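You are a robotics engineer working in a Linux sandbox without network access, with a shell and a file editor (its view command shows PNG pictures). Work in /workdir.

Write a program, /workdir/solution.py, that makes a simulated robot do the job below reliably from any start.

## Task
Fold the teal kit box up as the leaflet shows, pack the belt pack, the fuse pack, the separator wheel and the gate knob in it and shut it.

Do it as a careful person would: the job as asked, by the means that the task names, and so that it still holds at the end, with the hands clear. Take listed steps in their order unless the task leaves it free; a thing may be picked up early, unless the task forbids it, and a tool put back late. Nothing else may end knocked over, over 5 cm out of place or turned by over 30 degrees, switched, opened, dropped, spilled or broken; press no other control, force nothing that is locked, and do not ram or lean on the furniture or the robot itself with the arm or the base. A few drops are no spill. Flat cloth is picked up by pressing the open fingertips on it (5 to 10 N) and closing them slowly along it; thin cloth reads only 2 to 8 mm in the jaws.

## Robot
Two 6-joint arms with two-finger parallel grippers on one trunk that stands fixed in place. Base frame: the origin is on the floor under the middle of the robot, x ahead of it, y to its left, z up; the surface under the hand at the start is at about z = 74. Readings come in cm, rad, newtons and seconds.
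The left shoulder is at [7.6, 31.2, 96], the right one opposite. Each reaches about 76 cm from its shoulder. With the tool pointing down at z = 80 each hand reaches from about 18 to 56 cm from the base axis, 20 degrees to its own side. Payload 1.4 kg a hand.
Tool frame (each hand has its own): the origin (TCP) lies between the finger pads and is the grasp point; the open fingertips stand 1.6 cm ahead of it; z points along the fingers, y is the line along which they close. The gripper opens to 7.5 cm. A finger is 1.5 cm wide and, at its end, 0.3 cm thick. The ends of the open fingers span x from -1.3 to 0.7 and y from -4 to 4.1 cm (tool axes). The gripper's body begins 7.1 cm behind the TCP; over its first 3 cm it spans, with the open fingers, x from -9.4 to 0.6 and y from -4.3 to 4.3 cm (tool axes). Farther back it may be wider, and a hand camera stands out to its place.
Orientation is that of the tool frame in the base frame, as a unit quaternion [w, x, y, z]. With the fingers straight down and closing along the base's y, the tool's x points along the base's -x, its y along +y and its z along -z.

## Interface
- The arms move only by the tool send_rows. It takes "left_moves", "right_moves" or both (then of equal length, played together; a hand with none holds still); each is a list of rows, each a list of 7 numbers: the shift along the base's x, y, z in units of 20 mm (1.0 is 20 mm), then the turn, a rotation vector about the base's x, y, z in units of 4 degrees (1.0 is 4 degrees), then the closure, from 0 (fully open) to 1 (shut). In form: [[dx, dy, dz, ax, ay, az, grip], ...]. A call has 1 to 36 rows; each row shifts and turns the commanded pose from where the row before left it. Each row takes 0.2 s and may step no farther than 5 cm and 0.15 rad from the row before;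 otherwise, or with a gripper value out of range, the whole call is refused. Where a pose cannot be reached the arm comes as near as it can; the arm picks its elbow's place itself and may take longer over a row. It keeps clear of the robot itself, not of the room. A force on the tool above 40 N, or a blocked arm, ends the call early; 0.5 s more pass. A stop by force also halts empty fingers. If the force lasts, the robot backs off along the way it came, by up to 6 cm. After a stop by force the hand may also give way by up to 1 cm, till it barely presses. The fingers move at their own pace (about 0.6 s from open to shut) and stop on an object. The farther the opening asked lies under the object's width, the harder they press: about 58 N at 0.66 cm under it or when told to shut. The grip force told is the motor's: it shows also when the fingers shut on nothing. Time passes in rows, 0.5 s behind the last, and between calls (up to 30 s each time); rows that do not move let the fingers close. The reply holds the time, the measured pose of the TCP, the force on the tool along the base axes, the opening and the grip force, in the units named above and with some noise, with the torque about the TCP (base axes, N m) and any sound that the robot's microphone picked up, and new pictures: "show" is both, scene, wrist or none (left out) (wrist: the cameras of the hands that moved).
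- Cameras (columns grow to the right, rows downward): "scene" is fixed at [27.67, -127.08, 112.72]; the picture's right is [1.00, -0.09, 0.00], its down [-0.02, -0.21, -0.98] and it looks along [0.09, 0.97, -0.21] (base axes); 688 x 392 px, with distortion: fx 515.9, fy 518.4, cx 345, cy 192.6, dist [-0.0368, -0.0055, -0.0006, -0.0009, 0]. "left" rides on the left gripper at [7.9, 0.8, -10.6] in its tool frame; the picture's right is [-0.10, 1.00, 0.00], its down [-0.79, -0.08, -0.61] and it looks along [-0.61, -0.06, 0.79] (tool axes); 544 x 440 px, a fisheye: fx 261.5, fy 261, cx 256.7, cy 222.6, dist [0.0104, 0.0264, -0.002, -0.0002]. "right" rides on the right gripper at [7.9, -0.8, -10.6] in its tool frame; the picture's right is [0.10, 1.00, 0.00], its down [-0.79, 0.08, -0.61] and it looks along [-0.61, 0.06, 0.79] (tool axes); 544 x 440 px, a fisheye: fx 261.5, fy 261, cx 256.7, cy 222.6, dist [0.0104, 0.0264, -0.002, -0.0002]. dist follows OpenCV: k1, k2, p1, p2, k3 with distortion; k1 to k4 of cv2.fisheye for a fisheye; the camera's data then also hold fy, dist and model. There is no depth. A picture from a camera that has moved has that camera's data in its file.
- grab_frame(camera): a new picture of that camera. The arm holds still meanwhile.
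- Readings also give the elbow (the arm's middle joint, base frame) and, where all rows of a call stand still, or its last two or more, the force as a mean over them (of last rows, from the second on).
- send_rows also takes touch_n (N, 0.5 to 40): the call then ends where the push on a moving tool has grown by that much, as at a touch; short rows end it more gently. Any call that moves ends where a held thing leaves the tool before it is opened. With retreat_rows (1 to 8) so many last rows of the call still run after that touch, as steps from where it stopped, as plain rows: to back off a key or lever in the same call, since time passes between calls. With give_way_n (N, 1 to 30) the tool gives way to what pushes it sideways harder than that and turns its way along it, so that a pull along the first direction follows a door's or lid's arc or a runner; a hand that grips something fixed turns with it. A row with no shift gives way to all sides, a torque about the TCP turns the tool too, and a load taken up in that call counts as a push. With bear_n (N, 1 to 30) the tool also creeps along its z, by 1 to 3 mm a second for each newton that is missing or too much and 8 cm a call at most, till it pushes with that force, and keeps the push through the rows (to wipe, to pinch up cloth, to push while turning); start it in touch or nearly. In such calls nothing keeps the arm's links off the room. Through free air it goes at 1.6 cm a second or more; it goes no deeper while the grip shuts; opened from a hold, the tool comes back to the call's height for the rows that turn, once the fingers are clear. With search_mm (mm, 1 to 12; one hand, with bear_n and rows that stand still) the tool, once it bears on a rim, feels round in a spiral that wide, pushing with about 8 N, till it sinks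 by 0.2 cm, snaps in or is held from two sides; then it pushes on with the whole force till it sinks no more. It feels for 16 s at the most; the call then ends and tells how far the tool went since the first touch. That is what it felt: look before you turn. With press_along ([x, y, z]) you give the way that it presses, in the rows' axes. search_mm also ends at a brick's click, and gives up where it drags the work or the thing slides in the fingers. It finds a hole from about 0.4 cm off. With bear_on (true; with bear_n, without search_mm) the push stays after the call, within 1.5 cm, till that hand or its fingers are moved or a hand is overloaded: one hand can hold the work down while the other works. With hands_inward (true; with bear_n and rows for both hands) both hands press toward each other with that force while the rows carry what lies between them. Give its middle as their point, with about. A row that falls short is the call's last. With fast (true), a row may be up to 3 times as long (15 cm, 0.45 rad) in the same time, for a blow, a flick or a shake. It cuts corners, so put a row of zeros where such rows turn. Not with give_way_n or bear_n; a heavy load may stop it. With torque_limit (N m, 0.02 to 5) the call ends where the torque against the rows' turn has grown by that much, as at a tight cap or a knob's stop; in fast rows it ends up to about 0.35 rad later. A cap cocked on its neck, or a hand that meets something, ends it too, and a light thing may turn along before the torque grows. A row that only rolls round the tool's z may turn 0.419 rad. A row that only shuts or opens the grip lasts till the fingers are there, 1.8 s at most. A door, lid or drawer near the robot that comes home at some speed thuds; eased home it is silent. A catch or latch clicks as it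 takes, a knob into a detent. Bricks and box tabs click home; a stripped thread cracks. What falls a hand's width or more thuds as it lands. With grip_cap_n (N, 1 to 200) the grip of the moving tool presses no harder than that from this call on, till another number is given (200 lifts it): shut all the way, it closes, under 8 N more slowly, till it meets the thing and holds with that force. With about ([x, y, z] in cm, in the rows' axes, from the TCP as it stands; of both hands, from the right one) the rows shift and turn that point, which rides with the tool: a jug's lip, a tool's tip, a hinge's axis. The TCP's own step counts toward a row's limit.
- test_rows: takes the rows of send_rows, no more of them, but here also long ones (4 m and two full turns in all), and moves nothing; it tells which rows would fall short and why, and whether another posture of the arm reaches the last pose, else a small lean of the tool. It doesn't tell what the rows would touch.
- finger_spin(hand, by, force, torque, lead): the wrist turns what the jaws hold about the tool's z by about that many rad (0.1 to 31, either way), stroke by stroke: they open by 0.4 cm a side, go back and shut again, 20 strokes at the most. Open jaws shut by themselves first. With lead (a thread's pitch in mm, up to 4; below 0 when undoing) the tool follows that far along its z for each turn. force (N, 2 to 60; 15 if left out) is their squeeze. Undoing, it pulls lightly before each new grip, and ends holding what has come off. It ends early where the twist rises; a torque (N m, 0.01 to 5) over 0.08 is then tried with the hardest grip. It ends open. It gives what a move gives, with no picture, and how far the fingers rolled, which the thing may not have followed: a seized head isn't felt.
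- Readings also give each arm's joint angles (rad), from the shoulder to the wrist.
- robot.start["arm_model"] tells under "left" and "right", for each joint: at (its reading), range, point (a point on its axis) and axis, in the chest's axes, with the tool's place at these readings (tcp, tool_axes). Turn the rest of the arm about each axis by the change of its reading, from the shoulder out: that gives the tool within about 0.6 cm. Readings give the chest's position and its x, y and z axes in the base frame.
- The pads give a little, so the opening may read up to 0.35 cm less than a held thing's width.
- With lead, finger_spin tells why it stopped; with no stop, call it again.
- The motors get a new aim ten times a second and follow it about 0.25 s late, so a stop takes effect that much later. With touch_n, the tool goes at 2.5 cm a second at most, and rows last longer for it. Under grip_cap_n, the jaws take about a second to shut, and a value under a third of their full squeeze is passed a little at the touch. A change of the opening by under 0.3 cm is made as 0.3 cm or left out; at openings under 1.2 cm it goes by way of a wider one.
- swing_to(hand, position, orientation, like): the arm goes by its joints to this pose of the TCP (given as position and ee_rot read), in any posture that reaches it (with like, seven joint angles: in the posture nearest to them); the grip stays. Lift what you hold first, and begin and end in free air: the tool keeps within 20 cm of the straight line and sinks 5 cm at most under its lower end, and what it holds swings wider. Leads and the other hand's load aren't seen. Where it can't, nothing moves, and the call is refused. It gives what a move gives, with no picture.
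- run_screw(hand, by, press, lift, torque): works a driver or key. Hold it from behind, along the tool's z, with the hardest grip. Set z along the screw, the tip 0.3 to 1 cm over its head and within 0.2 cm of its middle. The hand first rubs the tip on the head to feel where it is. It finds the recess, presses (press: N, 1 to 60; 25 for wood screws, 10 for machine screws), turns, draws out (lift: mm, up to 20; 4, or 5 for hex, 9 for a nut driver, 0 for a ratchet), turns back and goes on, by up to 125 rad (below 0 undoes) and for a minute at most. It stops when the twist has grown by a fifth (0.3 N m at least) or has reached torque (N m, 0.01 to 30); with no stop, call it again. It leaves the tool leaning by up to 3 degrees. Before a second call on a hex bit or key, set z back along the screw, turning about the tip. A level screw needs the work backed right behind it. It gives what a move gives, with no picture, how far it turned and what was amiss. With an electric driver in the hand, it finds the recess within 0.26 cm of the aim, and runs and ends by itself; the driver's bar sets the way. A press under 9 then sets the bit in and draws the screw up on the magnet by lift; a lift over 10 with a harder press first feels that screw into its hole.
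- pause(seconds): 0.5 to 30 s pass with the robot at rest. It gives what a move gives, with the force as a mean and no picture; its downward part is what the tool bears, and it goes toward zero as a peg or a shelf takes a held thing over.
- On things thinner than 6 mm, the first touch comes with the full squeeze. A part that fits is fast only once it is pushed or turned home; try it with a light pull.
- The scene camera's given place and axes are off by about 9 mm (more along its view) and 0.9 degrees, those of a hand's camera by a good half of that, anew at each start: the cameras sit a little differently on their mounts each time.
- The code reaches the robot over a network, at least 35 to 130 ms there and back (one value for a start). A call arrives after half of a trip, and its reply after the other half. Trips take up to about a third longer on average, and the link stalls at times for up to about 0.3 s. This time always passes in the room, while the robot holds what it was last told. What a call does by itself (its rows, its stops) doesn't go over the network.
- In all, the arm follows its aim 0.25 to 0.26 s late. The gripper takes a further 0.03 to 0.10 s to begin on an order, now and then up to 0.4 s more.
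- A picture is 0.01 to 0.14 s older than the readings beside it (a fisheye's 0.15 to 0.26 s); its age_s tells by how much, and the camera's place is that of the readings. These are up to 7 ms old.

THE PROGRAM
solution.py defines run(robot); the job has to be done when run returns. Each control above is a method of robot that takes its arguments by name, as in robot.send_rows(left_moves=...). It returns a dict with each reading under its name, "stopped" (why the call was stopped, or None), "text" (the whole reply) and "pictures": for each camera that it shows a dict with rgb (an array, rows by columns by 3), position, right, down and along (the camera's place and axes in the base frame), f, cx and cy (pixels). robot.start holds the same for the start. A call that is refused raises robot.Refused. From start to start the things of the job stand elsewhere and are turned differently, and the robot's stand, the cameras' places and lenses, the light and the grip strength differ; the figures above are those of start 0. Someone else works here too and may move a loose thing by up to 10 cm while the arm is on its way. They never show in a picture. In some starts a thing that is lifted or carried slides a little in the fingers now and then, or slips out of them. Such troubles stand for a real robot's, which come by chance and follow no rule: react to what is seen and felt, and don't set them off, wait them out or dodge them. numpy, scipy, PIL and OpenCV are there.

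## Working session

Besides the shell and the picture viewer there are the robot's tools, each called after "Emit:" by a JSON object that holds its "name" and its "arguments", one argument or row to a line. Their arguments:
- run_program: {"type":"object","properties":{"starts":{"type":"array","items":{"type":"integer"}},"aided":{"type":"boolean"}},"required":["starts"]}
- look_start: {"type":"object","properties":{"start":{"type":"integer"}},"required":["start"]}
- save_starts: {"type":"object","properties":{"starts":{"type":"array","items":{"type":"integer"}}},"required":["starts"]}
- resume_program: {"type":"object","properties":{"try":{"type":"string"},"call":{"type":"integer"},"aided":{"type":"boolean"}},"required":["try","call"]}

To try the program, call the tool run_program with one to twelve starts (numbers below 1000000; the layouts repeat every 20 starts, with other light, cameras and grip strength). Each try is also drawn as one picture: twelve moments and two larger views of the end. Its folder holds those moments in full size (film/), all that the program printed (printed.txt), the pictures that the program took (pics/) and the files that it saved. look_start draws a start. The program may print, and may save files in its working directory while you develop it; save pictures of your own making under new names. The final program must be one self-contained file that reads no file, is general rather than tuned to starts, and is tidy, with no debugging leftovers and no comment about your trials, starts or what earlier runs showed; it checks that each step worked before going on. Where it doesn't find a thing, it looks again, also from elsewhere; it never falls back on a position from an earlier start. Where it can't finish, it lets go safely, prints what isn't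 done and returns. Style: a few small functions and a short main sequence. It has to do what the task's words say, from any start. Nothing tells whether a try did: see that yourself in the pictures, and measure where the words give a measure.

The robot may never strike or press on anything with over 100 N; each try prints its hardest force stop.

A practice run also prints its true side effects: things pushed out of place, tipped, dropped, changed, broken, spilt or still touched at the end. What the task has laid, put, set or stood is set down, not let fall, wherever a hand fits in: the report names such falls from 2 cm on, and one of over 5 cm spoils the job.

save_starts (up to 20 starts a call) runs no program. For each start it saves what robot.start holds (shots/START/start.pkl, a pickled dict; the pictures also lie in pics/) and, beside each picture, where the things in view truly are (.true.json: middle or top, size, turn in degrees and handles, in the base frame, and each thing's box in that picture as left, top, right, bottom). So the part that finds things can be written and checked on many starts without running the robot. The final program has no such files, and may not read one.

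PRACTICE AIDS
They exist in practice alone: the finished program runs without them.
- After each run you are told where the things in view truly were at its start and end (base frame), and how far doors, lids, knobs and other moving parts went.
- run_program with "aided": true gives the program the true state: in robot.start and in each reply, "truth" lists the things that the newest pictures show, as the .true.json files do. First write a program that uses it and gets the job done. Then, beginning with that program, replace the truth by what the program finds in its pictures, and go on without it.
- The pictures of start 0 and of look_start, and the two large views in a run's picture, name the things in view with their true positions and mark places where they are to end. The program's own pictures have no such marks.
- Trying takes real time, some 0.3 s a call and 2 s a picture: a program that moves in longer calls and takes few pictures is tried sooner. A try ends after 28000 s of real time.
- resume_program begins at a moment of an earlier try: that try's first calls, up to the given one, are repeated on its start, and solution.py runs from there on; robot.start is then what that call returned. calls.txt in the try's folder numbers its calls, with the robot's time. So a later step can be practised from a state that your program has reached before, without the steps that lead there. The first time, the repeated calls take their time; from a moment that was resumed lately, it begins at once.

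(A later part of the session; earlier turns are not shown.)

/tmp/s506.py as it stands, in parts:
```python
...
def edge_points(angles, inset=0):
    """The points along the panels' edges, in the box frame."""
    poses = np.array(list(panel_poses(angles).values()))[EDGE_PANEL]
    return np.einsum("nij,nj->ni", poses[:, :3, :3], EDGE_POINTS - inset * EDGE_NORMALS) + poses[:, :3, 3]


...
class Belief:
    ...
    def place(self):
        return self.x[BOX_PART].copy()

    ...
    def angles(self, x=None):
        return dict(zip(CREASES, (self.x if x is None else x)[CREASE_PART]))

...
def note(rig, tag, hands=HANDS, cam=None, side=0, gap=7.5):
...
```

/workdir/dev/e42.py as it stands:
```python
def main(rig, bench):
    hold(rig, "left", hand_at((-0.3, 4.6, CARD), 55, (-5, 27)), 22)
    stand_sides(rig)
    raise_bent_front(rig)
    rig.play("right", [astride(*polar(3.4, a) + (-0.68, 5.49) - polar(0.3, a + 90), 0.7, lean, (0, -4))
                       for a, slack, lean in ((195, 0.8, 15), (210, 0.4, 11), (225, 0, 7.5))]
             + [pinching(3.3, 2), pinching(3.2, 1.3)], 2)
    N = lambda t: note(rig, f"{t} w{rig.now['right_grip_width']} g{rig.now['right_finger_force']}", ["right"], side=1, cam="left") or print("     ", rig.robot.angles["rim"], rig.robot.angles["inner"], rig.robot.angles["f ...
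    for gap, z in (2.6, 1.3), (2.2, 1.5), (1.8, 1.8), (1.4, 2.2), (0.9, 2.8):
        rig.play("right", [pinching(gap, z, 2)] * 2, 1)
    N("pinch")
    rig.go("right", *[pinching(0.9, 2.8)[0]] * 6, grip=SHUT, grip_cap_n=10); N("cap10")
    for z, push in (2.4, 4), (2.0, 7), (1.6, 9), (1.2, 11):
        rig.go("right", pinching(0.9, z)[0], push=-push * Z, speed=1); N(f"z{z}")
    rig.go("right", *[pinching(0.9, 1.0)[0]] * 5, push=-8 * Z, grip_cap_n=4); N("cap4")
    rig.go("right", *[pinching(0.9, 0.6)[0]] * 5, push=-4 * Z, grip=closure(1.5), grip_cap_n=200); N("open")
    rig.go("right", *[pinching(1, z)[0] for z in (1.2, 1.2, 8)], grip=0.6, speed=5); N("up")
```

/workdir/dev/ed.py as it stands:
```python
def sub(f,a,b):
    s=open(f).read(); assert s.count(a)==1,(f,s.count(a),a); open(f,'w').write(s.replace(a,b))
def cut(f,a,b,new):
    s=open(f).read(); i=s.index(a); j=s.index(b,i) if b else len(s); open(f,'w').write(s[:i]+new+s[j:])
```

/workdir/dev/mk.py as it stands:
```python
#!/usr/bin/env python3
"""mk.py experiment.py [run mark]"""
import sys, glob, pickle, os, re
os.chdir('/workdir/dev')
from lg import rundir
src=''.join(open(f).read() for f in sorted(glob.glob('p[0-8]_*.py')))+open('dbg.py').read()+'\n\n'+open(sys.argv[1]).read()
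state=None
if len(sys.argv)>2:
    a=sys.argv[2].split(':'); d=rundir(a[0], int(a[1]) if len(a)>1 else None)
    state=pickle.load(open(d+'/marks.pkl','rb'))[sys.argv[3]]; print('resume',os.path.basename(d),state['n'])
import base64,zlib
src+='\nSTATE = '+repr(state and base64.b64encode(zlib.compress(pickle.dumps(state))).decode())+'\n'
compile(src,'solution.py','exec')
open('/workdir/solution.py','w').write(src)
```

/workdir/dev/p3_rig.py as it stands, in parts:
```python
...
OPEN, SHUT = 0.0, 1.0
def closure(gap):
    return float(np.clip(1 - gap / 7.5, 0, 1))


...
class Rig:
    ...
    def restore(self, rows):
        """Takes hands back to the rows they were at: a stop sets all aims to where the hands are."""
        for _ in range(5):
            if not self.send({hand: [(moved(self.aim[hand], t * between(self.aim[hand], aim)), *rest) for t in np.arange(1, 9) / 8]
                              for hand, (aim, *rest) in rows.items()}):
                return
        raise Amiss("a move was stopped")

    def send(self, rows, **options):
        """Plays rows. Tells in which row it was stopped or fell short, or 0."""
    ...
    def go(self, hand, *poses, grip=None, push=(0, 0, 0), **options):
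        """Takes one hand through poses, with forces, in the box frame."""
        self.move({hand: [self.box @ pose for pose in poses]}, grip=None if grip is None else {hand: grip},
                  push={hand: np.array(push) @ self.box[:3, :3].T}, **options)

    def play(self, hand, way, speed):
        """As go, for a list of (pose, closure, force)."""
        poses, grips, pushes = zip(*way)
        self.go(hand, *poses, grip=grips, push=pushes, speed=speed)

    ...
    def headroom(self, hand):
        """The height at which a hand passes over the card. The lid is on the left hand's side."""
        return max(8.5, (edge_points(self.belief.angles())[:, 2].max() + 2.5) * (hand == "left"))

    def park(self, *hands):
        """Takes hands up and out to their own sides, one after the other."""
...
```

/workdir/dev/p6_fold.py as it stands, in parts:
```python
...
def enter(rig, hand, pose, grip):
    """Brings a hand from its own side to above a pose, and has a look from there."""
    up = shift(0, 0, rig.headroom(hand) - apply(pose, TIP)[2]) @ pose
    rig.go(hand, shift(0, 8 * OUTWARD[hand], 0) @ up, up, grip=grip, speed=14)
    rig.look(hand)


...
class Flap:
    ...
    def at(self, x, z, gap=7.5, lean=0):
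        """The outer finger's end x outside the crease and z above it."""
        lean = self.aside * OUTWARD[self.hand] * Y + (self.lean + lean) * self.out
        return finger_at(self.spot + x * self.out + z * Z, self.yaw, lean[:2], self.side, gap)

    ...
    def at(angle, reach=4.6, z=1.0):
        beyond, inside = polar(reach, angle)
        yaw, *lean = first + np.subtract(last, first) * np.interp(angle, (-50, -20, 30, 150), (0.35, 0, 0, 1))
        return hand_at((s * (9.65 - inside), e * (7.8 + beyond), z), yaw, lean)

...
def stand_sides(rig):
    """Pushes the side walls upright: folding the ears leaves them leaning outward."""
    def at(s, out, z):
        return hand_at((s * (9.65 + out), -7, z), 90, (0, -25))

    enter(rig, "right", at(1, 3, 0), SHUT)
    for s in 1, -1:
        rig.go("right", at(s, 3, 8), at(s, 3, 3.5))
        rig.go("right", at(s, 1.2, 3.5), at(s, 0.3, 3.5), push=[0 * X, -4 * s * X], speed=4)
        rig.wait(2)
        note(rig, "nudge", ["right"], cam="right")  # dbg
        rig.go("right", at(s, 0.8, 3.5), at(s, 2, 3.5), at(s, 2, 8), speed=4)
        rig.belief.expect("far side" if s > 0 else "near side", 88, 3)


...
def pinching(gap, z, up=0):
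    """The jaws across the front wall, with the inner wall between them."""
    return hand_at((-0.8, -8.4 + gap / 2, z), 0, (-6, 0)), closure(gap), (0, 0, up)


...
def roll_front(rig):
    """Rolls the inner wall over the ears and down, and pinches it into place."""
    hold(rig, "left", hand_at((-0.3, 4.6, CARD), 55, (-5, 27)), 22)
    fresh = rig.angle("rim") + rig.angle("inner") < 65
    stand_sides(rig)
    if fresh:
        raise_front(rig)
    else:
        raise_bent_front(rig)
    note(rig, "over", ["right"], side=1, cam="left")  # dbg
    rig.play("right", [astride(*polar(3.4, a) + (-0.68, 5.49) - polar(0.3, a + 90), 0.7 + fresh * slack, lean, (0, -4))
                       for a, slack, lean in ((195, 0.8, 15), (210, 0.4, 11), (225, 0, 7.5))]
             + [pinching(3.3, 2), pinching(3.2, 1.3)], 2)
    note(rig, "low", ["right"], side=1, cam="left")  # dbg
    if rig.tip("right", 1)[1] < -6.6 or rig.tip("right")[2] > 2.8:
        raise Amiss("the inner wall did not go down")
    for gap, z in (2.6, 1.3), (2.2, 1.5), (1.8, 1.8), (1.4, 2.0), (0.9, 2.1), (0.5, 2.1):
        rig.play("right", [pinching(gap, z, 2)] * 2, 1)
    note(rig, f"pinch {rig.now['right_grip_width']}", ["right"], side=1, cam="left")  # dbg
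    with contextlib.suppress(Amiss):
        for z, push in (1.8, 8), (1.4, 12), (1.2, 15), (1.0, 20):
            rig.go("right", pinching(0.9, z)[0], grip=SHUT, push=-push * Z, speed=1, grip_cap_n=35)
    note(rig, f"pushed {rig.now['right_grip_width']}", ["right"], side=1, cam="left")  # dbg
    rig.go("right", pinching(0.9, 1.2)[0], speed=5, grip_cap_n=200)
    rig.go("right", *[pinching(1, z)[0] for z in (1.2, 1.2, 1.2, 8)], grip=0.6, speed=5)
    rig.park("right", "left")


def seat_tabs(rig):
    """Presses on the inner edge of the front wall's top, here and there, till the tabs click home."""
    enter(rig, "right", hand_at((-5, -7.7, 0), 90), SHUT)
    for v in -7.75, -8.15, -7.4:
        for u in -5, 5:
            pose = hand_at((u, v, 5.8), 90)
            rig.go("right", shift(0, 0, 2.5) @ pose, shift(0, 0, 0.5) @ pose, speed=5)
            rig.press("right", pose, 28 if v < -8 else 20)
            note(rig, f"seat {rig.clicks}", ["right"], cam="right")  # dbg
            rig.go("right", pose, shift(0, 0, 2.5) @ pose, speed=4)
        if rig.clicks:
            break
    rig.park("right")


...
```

```bash
cd /workdir/dev; cat p4_bench.py p5_things.py p7_lid.py; cat all.py; cat pr.sh; ./pr.sh 067 23
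```

```text
# ---------------------------------------------------------------- the bench and the things on it

# Each thing's length, width and height, and its place in the box.
THINGS = {"belt pack": ((7.5, 4.5, 1.8), (3.6, 2.3)), "fuse pack": ((5.5, 3.5, 1.7), (-4.3, 2.6)),
          "separator wheel": ((4.4, 4.4, 1.8), (3.4, -3.5)), "gate knob": ((4.0, 4.0, 2.0), (-3.4, -3.5))}
FINE = np.dstack(np.meshgrid(np.arange(10, 90, 0.25), np.arange(-70, 70, 0.25), indexing="ij"))
GRID = FINE[::4, ::4]  # the cells of the bench's map, 1 cm wide
# Where the left hand looks from, the right one alike: place, yaw and lean.
OVERVIEWS = [((33, 36, 96), 0, (8, 0)), ((47, 34, 94), 0, (-17, 0))]
BOX_VIEWS = [((36, 22, 94), -20, (0, 0)), ((40, 14, 90), -80, (0, 15)), ((42, 12, 88), 10, (-15, 20)),
             ((34, 14, 88), -45, (10, 20))]


def station(hand, place, yaw, lean):
    s = OUTWARD[hand]
    return hand_at((place[0], s * place[1] - 3, place[2]), s * yaw, (lean[0], s * lean[1]))


def colour_maps(belief, view, height):
    """Where a view shows which colour, on a level plane. Colours are told by how they differ from the wood's."""
    points = np.dstack([FINE, np.full(FINE.shape[:2], TABLE + height)])
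    pixels = np.float32(project(view.picture, apply(inv(belief.camera(view)), points)))
    rgb = cv2.remap(view.rgb, pixels, None, cv2.INTER_LINEAR) + 4
    tint = np.log(np.dstack([rgb[..., 0] / rgb[..., 1], rgb[..., 2] / rgb[..., 1], rgb.max(-1) / view.white]))
    woody = (np.abs(tint - (0.27, -0.45, 0)) < (0.17, 0.23, 0.7)).all(-1)
    wood = np.median(np.r_[tint[woody], [(0.26, -0.4, -0.1)]], 0)
    red, blue, light = np.moveaxis(tint - wood, -1, 0)
    warmth = (rgb[..., 0] - rgb[..., 2]) / view.white / np.exp(wood[2])
    return {"wood": (np.abs(red) < 0.11) & (np.abs(blue) < 0.14) & (light > -0.6),
            "teal": (red < -0.5) & (blue < 0.55),
            "belt pack": (red - blue > 0.3) & (blue < -0.1) & (red < 0.6),
            "fuse pack": (blue > 0.58) & (red < -0.3),
            "separator wheel": (red > 0.4) & (red + blue > 0.4),
            "gate knob": (warmth < 0.2) & (light < -0.15) & (np.abs(red + 0.13) < 0.27) & (np.abs(blue - 0.25) < 0.3)}


def sightings(belief, view):
    """The things that a view shows whole, each as (doubt, name, x, y, direction of its length)."""
    maps, eye, found = colour_maps(belief, view, 0.9), belief.camera(view)[:3, 3], []
    for name, (size, _) in THINGS.items():
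        mask = cv2.morphologyEx(np.uint8(maps[name]), cv2.MORPH_CLOSE, np.ones((3, 3)))
        for contour in cv2.findContours(mask, cv2.RETR_EXTERNAL, cv2.CHAIN_APPROX_SIMPLE)[0]:
            hull = cv2.convexHull(contour)
            middle, sides, angle = cv2.minAreaRect(np.float32(FINE[hull[:, 0, 1], hull[:, 0, 0]]))
            slant = np.linalg.norm(middle - eye[:2]) / (eye[2] - TABLE)
            excess = np.sort(sides)[::-1] + 0.25 - size[:2]
            if slant < 1.6 and -1 < excess.min() and excess.max() < 0.8 + 2 * slant:
                blob = cv2.fillConvexPoly(np.zeros_like(mask), hull, 1)
                ring = cv2.dilate(blob, np.ones((13, 13))) > cv2.dilate(blob, np.ones((7, 7)))
                alone = (maps["wood"] | maps["teal"])[ring].mean()
                if alone > 0.4 and mask[blob > 0].mean() > 0.5:
                    found.append((slant + 3 * (1 - alone), name, *middle, angle + 90 * (sides[0] < sides[1])))
    return found


def cover(points):
    """The cells within the convex hull of points."""
    cells = np.int32(np.round(points[:, :2] - GRID[0, 0]))[:, ::-1]
    return cv2.fillConvexPoly(np.zeros(GRID.shape[:2], np.uint8), cv2.convexHull(cells.copy()), 1) > 0


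def box_cover(belief):
    """The cells under the box."""
    points = apply(belief.box(), edge_points(belief.angles()))
    return np.any([cover(points[EDGE_PANEL == i]) for i in range(len(PANELS))], 0)


def radius(name):
    length, width, _ = THINGS[name][0]
    return length / 2 if length == width else np.hypot(length, width) / 2


class Bench:
    """Where the bench's top is free, where the things lie, and where the box can be worked on."""

    def __init__(self, belief, views):
        seen = sorted((found for view in views for found in sightings(belief, view)), reverse=True)
        self.places = {name: np.array(place) for _, name, *place in seen}
        top = np.any([colour_maps(belief, view, 0)["wood"][::4, ::4] for view in views], 0)
        top |= ndimage.binary_dilation(box_cover(belief))
        for name in self.places:
            top |= self.distance(name) < radius(name) + 1
        parts = ndimage.label(ndimage.binary_opening(ndimage.binary_closing(top), np.ones((3, 3))))[0]
        top = ndimage.binary_fill_holes(parts == np.bincount(parts[parts > 0]).argmax())
        x, y = GRID[:, 0, 0], GRID[0, :, 1]
        edge = x[np.argmax(top[:, np.abs(y) < 45].mean(1) > 0.75)]
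        leaflet = x[np.argmax((x > 45) & ~top[:, np.abs(y + 4) < 24].all(1))]
        self.top = top & (x >= edge)[:, None]
        self.far = np.clip(leaflet - 18, 34, 37)  # the box's x for work on its far half
        self.near = min(np.clip(edge + 18, 42, 49), max(leaflet - 14.5, 39.3))  # and on its near half
        print(f"edge {edge} leaflet {leaflet} far {self.far} near {self.near}", {k[:4]: v for k, v in self.places.items()})  # dbg

    def distance(self, name):
        return np.linalg.norm(GRID - self.places[name][:2], axis=-1)

    def route(self, belief, name, penalty):
        """A way on which a thing can slide, clear of all else, to a cell with a low penalty."""
        free = self.top & ~box_cover(belief)
        for other in set(self.places) - {name}:
            free &= self.distance(other) > radius(other)
        room = ndimage.distance_transform_edt(free) - radius(name)
        steps, toll = np.hypot(*np.mgrid[-1:2, -1:2]), 3 * np.maximum(2 - room, 0) ** 2
        total = ending = penalty + 10 * np.maximum(4 - room, 0)
        for _ in range(80):
            total = np.minimum(total, ndimage.grey_erosion(total, structure=-steps) + toll)
        cells = [np.unravel_index(self.distance(name).argmin(), total.shape)]
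        while total[cells[-1]] < ending[cells[-1]]:
            i, j = cells[-1]
            di, dj = divmod((total[i - 1:i + 2, j - 1:j + 2] + steps + 99 * (steps == 0)).argmin(), 3)
            cells.append((i + di - 1, j + dj - 1))
        return [GRID[cell] for cell in cells[:0:-4][::-1]]


def survey(rig):
    """Finds the blank, calibrates both arms on it and maps the bench."""
    belief, views = rig.belief, []
    for place in OVERVIEWS + BOX_VIEWS:
        rig.move({hand: [station(hand, *place)] for hand in HANDS}, grip=dict.fromkeys(HANDS, OPEN), speed=15)
        views += [rig.view(hand) for hand in HANDS]
    for hand in HANDS:
        belief.see_fingertips([view for view in views if view.hand == hand])
    first = next((view for view in views[5:] + views[:5] if belief.find(view, 21, 76)), None)
    if first is None:
        raise Failed("the flat box was not found")
    for view in views:
        if view is not first:
            belief.see(view, WIDE_SEARCH)
    rig.park("left", "right")
    return Bench(belief, views)


# ---------------------------------------------------------------- moving the things

SHOULDERS = {"left": np.array([6.0, 31.0]), "right": np.array([6.0, -31.0])}
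GRASP = hand_at((-0.7, 0, 0.35), 0, (-10, 0))  # the tool, from the middle of a thing's underside


def hand_for(place):
    return "left" if place[1] > -4 else "right"


def easy_lean(hand, place):
    """How a hand leans to reach far out, and to keep off the robot's own body close in."""
    way = place[:2] - SHOULDERS[hand]
    return (np.interp(place[0], (20, 30), (20, 0)), 0) - np.interp(np.linalg.norm(way), (42, 54, 62, 72), (0, 20, 36, 55)) * unit(way)


def reaching(hand, place, height):
    """A pose for the fingers' end anywhere on a hand's side of the bench."""
    s, (x, y) = OUTWARD[hand], place[:2] - SHOULDERS[hand]
    lean = easy_lean(hand, place) + (0, s * np.interp(place[0], (50, 58), (0, 10)))
    return hand_at((*place[:2], TABLE + height), np.clip(s * np.degrees(np.arctan2(y, x)) - 80, -112, -50) * s, lean)


def awkwardness(hand, places, margin):
    """By how many cm places miss lying a margin inside the patch where a hand can grasp at any yaw."""
    outside = np.maximum(np.linalg.norm(places - SHOULDERS[hand], axis=-1) - 48, 34 - places[..., 0])
    return np.maximum(outside + margin, 0)


def glance(rig, bench, hand, name):
    """Looks for a thing from where a hand is, and notes all that it sees from near. Tells whether it saw it."""
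    seen = sorted(sightings(rig.belief, rig.view(hand)), reverse=True)
    bench.places.update({thing: np.array(place) for doubt, thing, *place in seen if doubt < 1.5 or thing == name})
    note_things(rig, bench, seen)  # dbg
    return any(thing == name for _, thing, *_ in seen)


def seek(rig, bench, name):
    """Looks all over the bench for a thing."""
    bench.places.pop(name, None)
    for place in OVERVIEWS + [((30, 42, 92), -50, (5, 0)), ((44, 44, 90), 20, (-10, -10)), ((38, 14, 99), -10, (0, 0))]:
        for hand in HANDS:
            rig.move({hand: [station(hand, *place)]}, grip={hand: OPEN}, speed=14)
            found = glance(rig, bench, hand, name)
            rig.park(hand)
            if found:
                return
    raise Failed(f"the {name} was not found")


def hover(rig, bench, name, pose_at):
    """Brings a hand over a thing, till a look from there shows that it is still where it was."""
    for _ in range(4):
        if name not in bench.places:
            seek(rig, bench, name)
        before, hand = bench.places[name], hand_for(bench.places[name])
        rig.move({hand: [shift(0, 0, 8) @ pose_at(hand, before)]}, grip={hand: OPEN}, speed=14)
        if not glance(rig, bench, hand, name):
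            rig.park(hand)
            del bench.places[name]
        elif np.linalg.norm((bench.places[name] - before)[:2]) < 2:
            return hand
        else:
            raise Amiss(f"the {name} has been moved")
    raise Failed(f"the {name} does not show from near")


def slide(rig, bench, name, zone):
    """Slides a thing under the fingertips, to where it is out of a zone and easy to grasp."""
    height = THINGS[name][0][2]
    hand = hover(rig, bench, name, lambda hand, place: reaching(hand, place, height))
    margin = ndimage.distance_transform_edt(~zone) - ndimage.distance_transform_edt(zone) - radius(name)
    way = bench.route(rig.belief, name, 50 * np.maximum(2.5 - margin, 0) + 15 * awkwardness(hand, GRID, 2.5))
    start = reaching(hand, bench.places[name], height)
    rig.move({hand: [shift(0, 0, z) @ start for z in (4, 0.8)]}, grip={hand: SHUT}, speed=6)
    rig.press(hand, inv(rig.box) @ start, 7)
    end, lead = apply(rig.pose(hand), TIP)[:2], np.zeros(2)
    grabbed = end - bench.places[name][:2]
    for place in way + way[-1:] * 3:
        if np.linalg.norm(place - end) > 0.8:
            rig.move({hand: [reaching(hand, place + lead, height - 0.3)]}, speed=5, push={hand: -3 * Z})
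            end = apply(rig.pose(hand), TIP)[:2]
            lead = np.clip(lead + 0.7 * (place - end), -5, 5)
    bench.places[name][:2] = end - grabbed
    rig.move({hand: [reaching(hand, end, height + z) for z in (0, 2, 8)]}, speed=6, grip={hand: [SHUT, SHUT, OPEN]})
    glance(rig, bench, hand, name)
    rig.park(hand)


def misplaced(bench, name, zone):
    """Whether a thing lies in a zone, or where it is hard to grasp."""
    place = bench.places[name][:2]
    return awkwardness(hand_for(place), place, 0) > 0 or (zone & (bench.distance(name) < radius(name))).any()


def clear(rig, bench, zone):
    """Slides the things out of a zone and within easy reach, the outermost first."""
    for _ in range(10):
        names = [name for name in bench.places if misplaced(bench, name, zone)]
        if not names:
            return
        with rig.trying():
            slide(rig, bench, max(names, key=lambda name: abs(bench.places[name][1])), zone)
    raise Failed("the things could not be got out of the way")


def grasp_pose(hand, name, place):
    """The tool's pose for grasping a thing across its width."""
    length, width, _ = THINGS[name][0]
    way = place[:2] - SHOULDERS[hand]
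    handy = np.degrees(np.arctan2(way[1], way[0])) - 15 * OUTWARD[hand]
    yaw = handy if length == width else handy + (place[2] - handy + 90) % 180 - 90
    return shift(*place[:2], TABLE) @ turn(Z, yaw) @ GRASP


def pick(rig, bench, name):
    """Grasps a thing and lifts it a little. Gives the hand that has it."""
    hand = hover(rig, bench, name, lambda hand, place: grasp_pose(hand, name, place))
    pose = grasp_pose(hand, name, bench.places[name])
    rig.move({hand: [shift(0, 0, 3) @ pose]}, speed=6)
    lag = between(rig.pose(hand), rig.goal[hand])[:3].clip(-0.7, 0.7)
    rig.move({hand: [shift(lag) @ pose]}, speed=4)
    rig.move({hand: [shift(lag) @ pose]}, grip={hand: SHUT}, grip_cap_n=35)
    note(rig, f"grasp {rig.now[hand + '_grip_width']}", [hand])  # dbg
    carry(rig, hand, name, [shift(0, 0, 1.8) @ pose], 4)
    return hand


def holds(rig, hand, name):
    return rig.grip[hand] == SHUT and abs(rig.now[hand + "_grip_width"] - THINGS[name][0][1]) < 0.9


def carry(rig, hand, name, poses, speed):
    """Moves a hand that holds a thing, and makes sure that it still does."""
    rig.move({hand: poses}, speed=speed, carrying=True)
    if not holds(rig, hand, name):
        raise Amiss(f"the {name} is not in the fingers")


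def set_down(rig, hand, name, pose):
    """Lowers a thing from above a pose of the hand till it rests, and lets go of it."""
    def at(height):
        return shift(0, 0, height) @ pose

    carry(rig, hand, name, [at(7), at(1)], 5)
    rig.move({hand: [at(-0.3)]}, speed=2, push={hand: -2 * Z})
    note(rig, f"set {rig.now[hand + '_grip_width']}", [hand])  # dbg
    rig.move({hand: [at(0)] * 4}, grip={hand: closure(THINGS[name][0][1] + 1.2)}, grip_cap_n=200)
    rig.move({hand: [at(3), at(9)]}, speed=6)
    rig.move({hand: [at(11)]}, grip={hand: OPEN})


def put_in(rig, bench, hand, name):
    """Carries a thing over the front wall or the lid, and sets it down at its place in the box."""
    (length, width, _), place = THINGS[name]
    held = turn(Z, 90 * (hand == "right" and length == width)) @ GRASP
    way = [shift(place[0], -15, z) @ held for z in (2.5, 7.5)]
    if hand == "left":
        card = edge_points(rig.belief.angles())
        brink = card[card[:, 2] > 9, 1].min(initial=20) - 5.5
        way = [shift(0, 33, 2.5) @ held] + [shift(0, v, rig.headroom(hand)) @ turn(Y, -15) @ held for v in (30, brink)]
    carry(rig, hand, name, [rig.box @ pose for pose in [*way, shift(*place, 7.5) @ held]], 10)
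    rig.look(hand)
    set_down(rig, hand, name, rig.box @ shift(*place, CARD) @ held)
    if not glance(rig, bench, hand, name):
        del bench.places[name]
    rig.move({hand: [rig.box @ pose for pose in way[:0:-1]]}, speed=14)
    rig.park(hand)


def is_packed(rig, bench, name):
    """Whether a thing was last seen inside the box."""
    return name in bench.places and (np.abs(apply(inv(rig.box), (*bench.places[name][:2], TABLE))[:2]) < (8, 6.5)).all()


def pack(rig, bench, name):
    """Gets a thing into the box. After a mishap it goes back on the bench, if it is still held, and the box is looked at."""
    for _ in range(8):
        if name not in bench.places:
            seek(rig, bench, name)
        if is_packed(rig, bench, name):
            return
        before, zone = bench.places[name], ndimage.binary_dilation(box_cover(rig.belief), iterations=5)
        with rig.trying():
            if misplaced(bench, name, zone):
                slide(rig, bench, name, zone)
            else:
                put_in(rig, bench, pick(rig, bench, name), name)
            continue
        for hand in HANDS:
            if holds(rig, hand, name):
                with rig.trying():
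                    set_down(rig, hand, name, grasp_pose(hand, name, before))
                    rig.park(hand)
        inspect_lid(rig)
    raise Failed(f"the {name} could not be packed")


# ---------------------------------------------------------------- the lid

LID = ("back", "lid", "flap")
LID_STATES = list(itertools.product((0, 12, 22, 32, 40, 48, 56, 64, 72, 81, 90), range(0, 91, 10)))
RIM_HOLD = hand_at((0, -7.2, 5.7), -35, (0, -35))
BACKSTOP = hand_at((0, 9.6, -CARD), 0, (0, 12))


def on_panel(name, v, off, back, lid, flap=0):
    """Height and place along the box of the point of a panel that is at v in the flat blank and `off` its inside."""
    return apply(panel_poses({"back": back, "lid": lid, "flap": flap})[name], (0, v, off))[1:]


def behind(back, lid, out=0):
    """The left hand's shut fingers behind the lid: a wedge under its end while it is low, then farther down on it."""
    lean = np.interp(back + lid, (15, 65, 180), (58, 32, 24))
    slope = max(back + lid, 107 - lean)
    v, z = on_panel("lid", 28.96, 0, back, lid) - polar(np.interp(back + lid, (75, 120), (3.5, 8)), slope) + polar(0.4, slope - 90)
    return hand_at((0, v + out, max(z, 1.5)), 0, (-5, lean))


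def lift_lid(rig):
    """Pinches the flap and lifts the flat lid by it, so that it stays ajar."""
    def pinch(back, along=2.2):
        lid, flap = max(rig.angle("lid") - back, 0), rig.angle("flap") - 0.45 * back
        return hand_at((0, *on_panel("flap", 28.96 + along, 0, back, lid, flap)), 0, (0, 90 - flap - lid - back))

    enter(rig, "left", pinch(0, 8), 0.5)
    rig.go("left", pinch(0, 6), pinch(0), speed=4)
    rig.go("left", pinch(0), grip=SHUT, grip_cap_n=12)
    note(rig, f"pinched {rig.now['left_grip_width']}", ["left"])  # dbg
    rig.go("left", *map(pinch, (10, 20, 30, 40, 50, 62)), speed=4)
    rig.wait(5)
    rig.go("left", pinch(46), pinch(30), speed=4)
    rig.go("left", pinch(30), grip=0.5, grip_cap_n=200)
    rig.go("left", pinch(30, 7), speed=5)
    rig.belief.expect("back", 22, 6)
    rig.belief.expect("lid", 0, 4)


def push_lid(rig, back, lid):
    """Pushes the lid from behind, from where it stands to these angles."""
    now = rig.angle("back"), max(rig.angle("lid"), 0)
    start = behind(*now, 5)
    rig.go("left", shift(0, 0, max(0, 10 - apply(start, TIP)[2])) @ start, start, grip=SHUT)
    way = np.linspace(now, (back, max(lid, now[1])), 9)
    rig.go("left", *[behind(*angles) for angles in way], speed=4, push=[0 * Y] + [-1.5 * Y] * 8)
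    note(rig, "pushed", ["left"], cam="right")  # dbg


def raise_back(rig):
    """Folds the back wall up; it springs back about half way, with the lid standing on it."""
    hold(rig, "right", RIM_HOLD, 12)
    if rig.angle("back") < 12:
        lift_lid(rig)
    else:
        push_lid(rig, 88, 40)
        rig.wait(5)
        rig.go("left", behind(75, 32), behind(62, 26), behind(45, 18, 2), behind(45, 18, 9), speed=6)
    rig.park("left", "right")


def jaws(upper, lower, up=0):
    """The right hand's pose and closure with its fingers' ends at two points (v, z) of the box's middle plane."""
    v, z = np.subtract(upper, lower)
    gap = min(np.hypot(v, z) - 0.3, 7.5)
    return finger_at((0, *upper), 0, (0, -np.degrees(np.arctan2(z, v))), 1, gap) @ shift(0, 0, -up), closure(gap)


def corner(lid, flap, on_lid, on_flap, ahead):
    """Points on the outside of the lid and of its flap, so far from the crease between them."""
    return (on_panel("lid", 28.96 - on_lid, -0.25, 90, lid) + (ahead, 0),
            on_panel("flap", 28.96 + on_flap, -0.3, 90, lid, flap) + (ahead, 0))


def tuck_flap(rig):
    """Brings the lid down, bends its flap in behind the front wall and presses it home."""
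    hold(rig, "right", RIM_HOLD, 12)
    push_lid(rig, 90, 48)
    rig.go("right", shift(0, -3, 1.5) @ RIM_HOLD, hand_at((0, -15, 10), 0, (0, -25)), speed=6)
    rig.go("left", behind(90, 55), behind(90, 66), speed=3, push=-Z)
    note(rig, "down", ["left"], cam="right")  # dbg
    first = corner(65, rig.angle("flap") + 8, 2.6, 2.3, -0.5)
    rig.go("right", hand_at((0, -14, 16), 0, (0, -25)), jaws(*first, up=4)[0], grip=jaws(*first)[1], speed=6)
    rig.go("right", jaws(*first)[0], speed=3)
    note(rig, "touch", ["right"], cam="right left", side=1)  # dbg
    rig.go("left", shift(0, 2, 2.5) @ behind(90, 64), *[shift(0, v, z) @ BACKSTOP for v, z in ((2, 10), (0.7, 2), (0, 0.8))], speed=6)
    rig.press("left", BACKSTOP, 12)
    note(rig, "corner", cam="right left")  # dbg
    ahead = rig.tip("left")[1] - 9.1
    upper, lower = corner(64, 116, 3.5, 2.7, ahead)
    for push in 2, 3, 4, 5:
        rig.play("right", [(*jaws(upper, lower), push * Y)], 2)
        note(rig, "in", ["right"], cam="right left", side=1)  # dbg
        if rig.tip("right", 1)[1] > upper[0] - 0.3:
            break
    upper, lower = corner(81, 106, 3.3, 2.3, ahead)
    rig.play("right", [(*jaws(*corner(74, 114, 3.5, 2.5, ahead)), push * Y - Z), (*jaws(upper, lower), (push - 1) * Y - Z)], 2)
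    note(rig, "tucked", ["right"], cam="right left scene", side=1)  # dbg
    home = (ahead - 3.8, 5.6), (ahead - 11.4, 4)
    rig.play("right", [(*jaws(upper, (ahead + v, 6.4)), -Z) for v in (-7.4, -8.4, -9.6, -10.8)] + [(*jaws(*home), -3 * Z)], 2)
    note(rig, "home", ["right"], cam="right left", side=1)  # dbg
    rig.go("right", jaws(*home, 7)[0], speed=3)
    rig.go("left", *[shift(0, v, z) @ BACKSTOP for v, z in ((0, 0.5), (3, 2), (5, 12))], speed=4)
    rig.park("left", "right")


def inspect_lid(rig):
    inspect(rig, "right", (2, -8), LID, [(90, 90, 90)] + [(*state, rig.angle("flap")) for state in LID_STATES], 22)


def work_lid(rig, bench, how, done, failure):
    def work(_):
        if rig.angle("back") < 12:
            bring_box(rig, bench, 38, -4)
        how(rig)

    repeat(rig, done, work, lambda: inspect_lid(rig), failure)
main = job
#!/bin/bash
# pr.sh run start [first last]
f=$(ls -d /workdir/runs/$(printf %03d $1)_start$2 /workdir/runs/$(printf %03d $1)_*start$2 2>/dev/null| head -1)/out.txt
awk -v a=${3:-0} -v b=${4:-99999} '{n=($1=="!")?$2:(($1=="@")?$3:$1); if(n+0>0)k=n+0; if(k>=a&&k<=b)print}' $f | cut -c1-${W:-150}awk: fatal: cannot open file `/out.txt' for reading: No such file or directory
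```

```bash
cd /workdir; ls runs | tail -12; cat runs/067*/out.txt | cut -c1-200; cat dev/ed.py; cat dev/lg.py
```

```text
062_start2
062_start4
063_start2
064_start23
064_start25
064_start28
064_start30
064_start32
064_start34
065_start23
066_start23
067_start23
518 nudge      r (9.6 -7.6 2.9) off (-0.3 -0.6 -0.6) F (9 -2 -3) | ba=3 nefrea=90 nesi=90 fr=22 fabaea=90 ri=52 in=64 nebaea=87 fasi=92 fafrea=89 (38.4 -8.3 -1 0)
523 nudge      r (-10.2 -7.2 3.5) off (-0.2 -0.2 0) F (-9 -2 8) | fasi=87 (38.5 -8.4 -1 0)
   ! 534 ['stopped in row 3 (right hand): the held thing left the tool; the commanded pose is now the measured one']
   ! 537 ['stopped in row 2 (right hand): the held thing left the tool; the commanded pose is now the measured one']
   ! 538 ['stopped in row 1 (right hand): the held thing left the tool; the commanded pose is now the measured one']
   ! 539 ['stopped in row 2 (right hand): the held thing left the tool; the commanded pose is now the measured one']
   ! 540 ['stopped in row 1 (right hand): the held thing left the tool; the commanded pose is now the measured one']
542 pinch w0.93 g7.4 r (-0.6 -7.4 2.5) off (0.2 0 -0.3) F (0 1 -8) | fr=90 ri=69 in=111 (38.5 -8.5 -1 2)
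      69.4 110.6 90.0
544 cap10 w0.94 g8.1 r (-0.6 -7.4 2.6) off (0.2 0 -0.2) F (-2 1 -6) |  (38.5 -8.5 -1 2)
      69.4 110.6 90.0
546 z2.4 w0.92 g6.9 r (-0.7 -7.4 2.1) off (0.1 0 -0.3) F (-4 -2 -1) |  (38.5 -8.5 -1 1)
      69.6 110.4 90.0
548 z2.0 w0.92 g7.1 r (-0.8 -7.4 1.9) off (0 -0.1 -0.1) F (1 1 6) |  (38.5 -8.5 -1 0)
      71.7 108.5 89.9
550 z1.6 w0.94 g7.9 r (-0.8 -7.5 1.7) off (0 -0.1 0.1) F (1 1 12) | ri=76 in=104 (38.5 -8.5 -1 0)
      76.0 104.3 89.9
   ! 552 ['heard: click, click']
552 z1.2 w0.94 g7.5 r (-0.8 -7.4 1.1) off (0 -0.1 -0.1) F (-1 0 12) | ri=80 in=100 (38.5 -8.6 -1 0)
      80.5 99.9 89.7
554 cap4 w0.93 g6.6 r (-0.8 -7.4 1) off (0 -0.1 0) F (-2 -1 12) |  (38.5 -8.6 -1 0)
      80.5 99.9 89.7
556 open w1.53 g0.1 r (-1.1 -7.2 0.4) off (-0.3 -0.2 -0.2) F (2 0 1) |  (38.5 -8.6 -1 0)
      79.7 99.5 89.6
558 up w3.03 g0.1 r (-0.7 -6.3 7.6) off (0.1 -0.1 -0.4) F (0 0 -3) |  (38.5 -8.6 -1 0)
      79.7 99.5 89.6
DONE
def sub(f,a,b):
    s=open(f).read(); assert s.count(a)==1,(f,s.count(a),a); open(f,'w').write(s.replace(a,b))
def cut(f,a,b,new):
    s=open(f).read(); i=s.index(a); j=s.index(b,i) if b else len(s); open(f,'w').write(s[:i]+new+s[j:])
import pickle, glob, sys
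def rundir(n, s=None):
    g = sorted(glob.glob('/workdir/runs/%03d_*' % int(n)))
    return g[0] if s is None else [x for x in g if ('start%d_' % s) in x + '_'][0]
def load(n, s=None):
    import cv2
    L = pickle.load(open(rundir(n, s) + '/log.pkl', 'rb'))
    for _, _, r in L:
        for p in r.get('pictures', {}).values():
            if p['rgb'].ndim < 3: p['rgb'] = cv2.imdecode(p['rgb'], 1)
    return L
```

```bash
cd /workdir/dev; cp p6_fold.py old/p6_before_stroke.py; python3 - <<'E'
from ed import *
sub('p3_rig.py','''        for _ in range(5):
            if not self.send({hand: [(moved''','''        for _ in range(10):
            if not self.send({hand: [(moved''')
cut('p6_fold.py','    for gap, z in (2.6, 1.3), (2.2, 1.5), (1.8, 1.8), (1.4, 2.0)','def seat_tabs','''    for gap, z in (2.6, 1.3), (2.2, 1.5), (1.8, 1.8), (1.4, 2.2), (0.9, 2.8):
        rig.play("right", [pinching(gap, z, 2)] * 2, 1)
    note(rig, f"pinch {rig.now['right_grip_width']}", ["right"], side=1, cam="left")  # dbg
    rig.go("right", *[pinching(0.9, 2.8)[0]] * 6, grip=SHUT, grip_cap_n=10)
    rig.play("right", [(pinching(0.9, z)[0], SHUT, -push * Z) for z, push in ((2.4, 4), (2, 7), (1.6, 9), (1.2, 11))], 1)
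    note(rig, f"stroked {rig.now['right_grip_width']}", ["right"], side=1, cam="left")  # dbg
    rig.go("right", *[pinching(0.9, 0.7)[0]] * 5, push=-4 * Z, grip=closure(1.5), grip_cap_n=200)
    rig.go("right", *[pinching(1, z)[0] for z in (1.2, 1.2, 8)], grip=0.6, speed=5)
    note(rig, f"released", ["right"], side=1, cam="left")  # dbg
    rig.park("right", "left")


''')
sub('p6_fold.py','"""Rolls the inner wall over the ears and down, and pinches it into place."""','"""Rolls the inner wall over the ears, pinches it to the front wall and strokes it down into place."""')
E
./mk.py all.py; grep -n "seat_tabs" p6_fold.py
```

```text
313:def seat_tabs(rig):
341:            seat_tabs(rig)
```

```bash
cd /workdir/dev; python3 - <<'E'
from ed import *
sub('p3_rig.py','''        """The height at which a hand passes over the card. The lid is on the left hand's side."""
        return max(8.5, (edge_points(self.belief.angles())[:, 2].max() + 2.5) * (hand == "left"))
''','''        """The height at which a hand passes over the card. The right hand keeps to the box's front half."""
        _, v, z = edge_points(self.belief.angles()).T
        return max(8.5, z[(v < 0) | (hand == "left")].max() + 2.5)
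''')
sub('p6_fold.py','''    enter(rig, "right", at(1, 3, 0), SHUT)
    for s in 1, -1:
        rig.go("right", at(s, 3, 8), at(s, 3, 3.5))''','''    enter(rig, "right", at(1, 3, 0), SHUT)
    for s in 1, -1:
        rig.go("right", at(s, 3, rig.headroom("right")), at(s, 3, 3.5))''')
sub('p6_fold.py','at(s, 2, 3.5), at(s, 2, 8), speed=4)','at(s, 2, 3.5), at(s, 2, rig.headroom("right")), speed=4)')
E
./mk.py all.py
```

```text
(no output)
```

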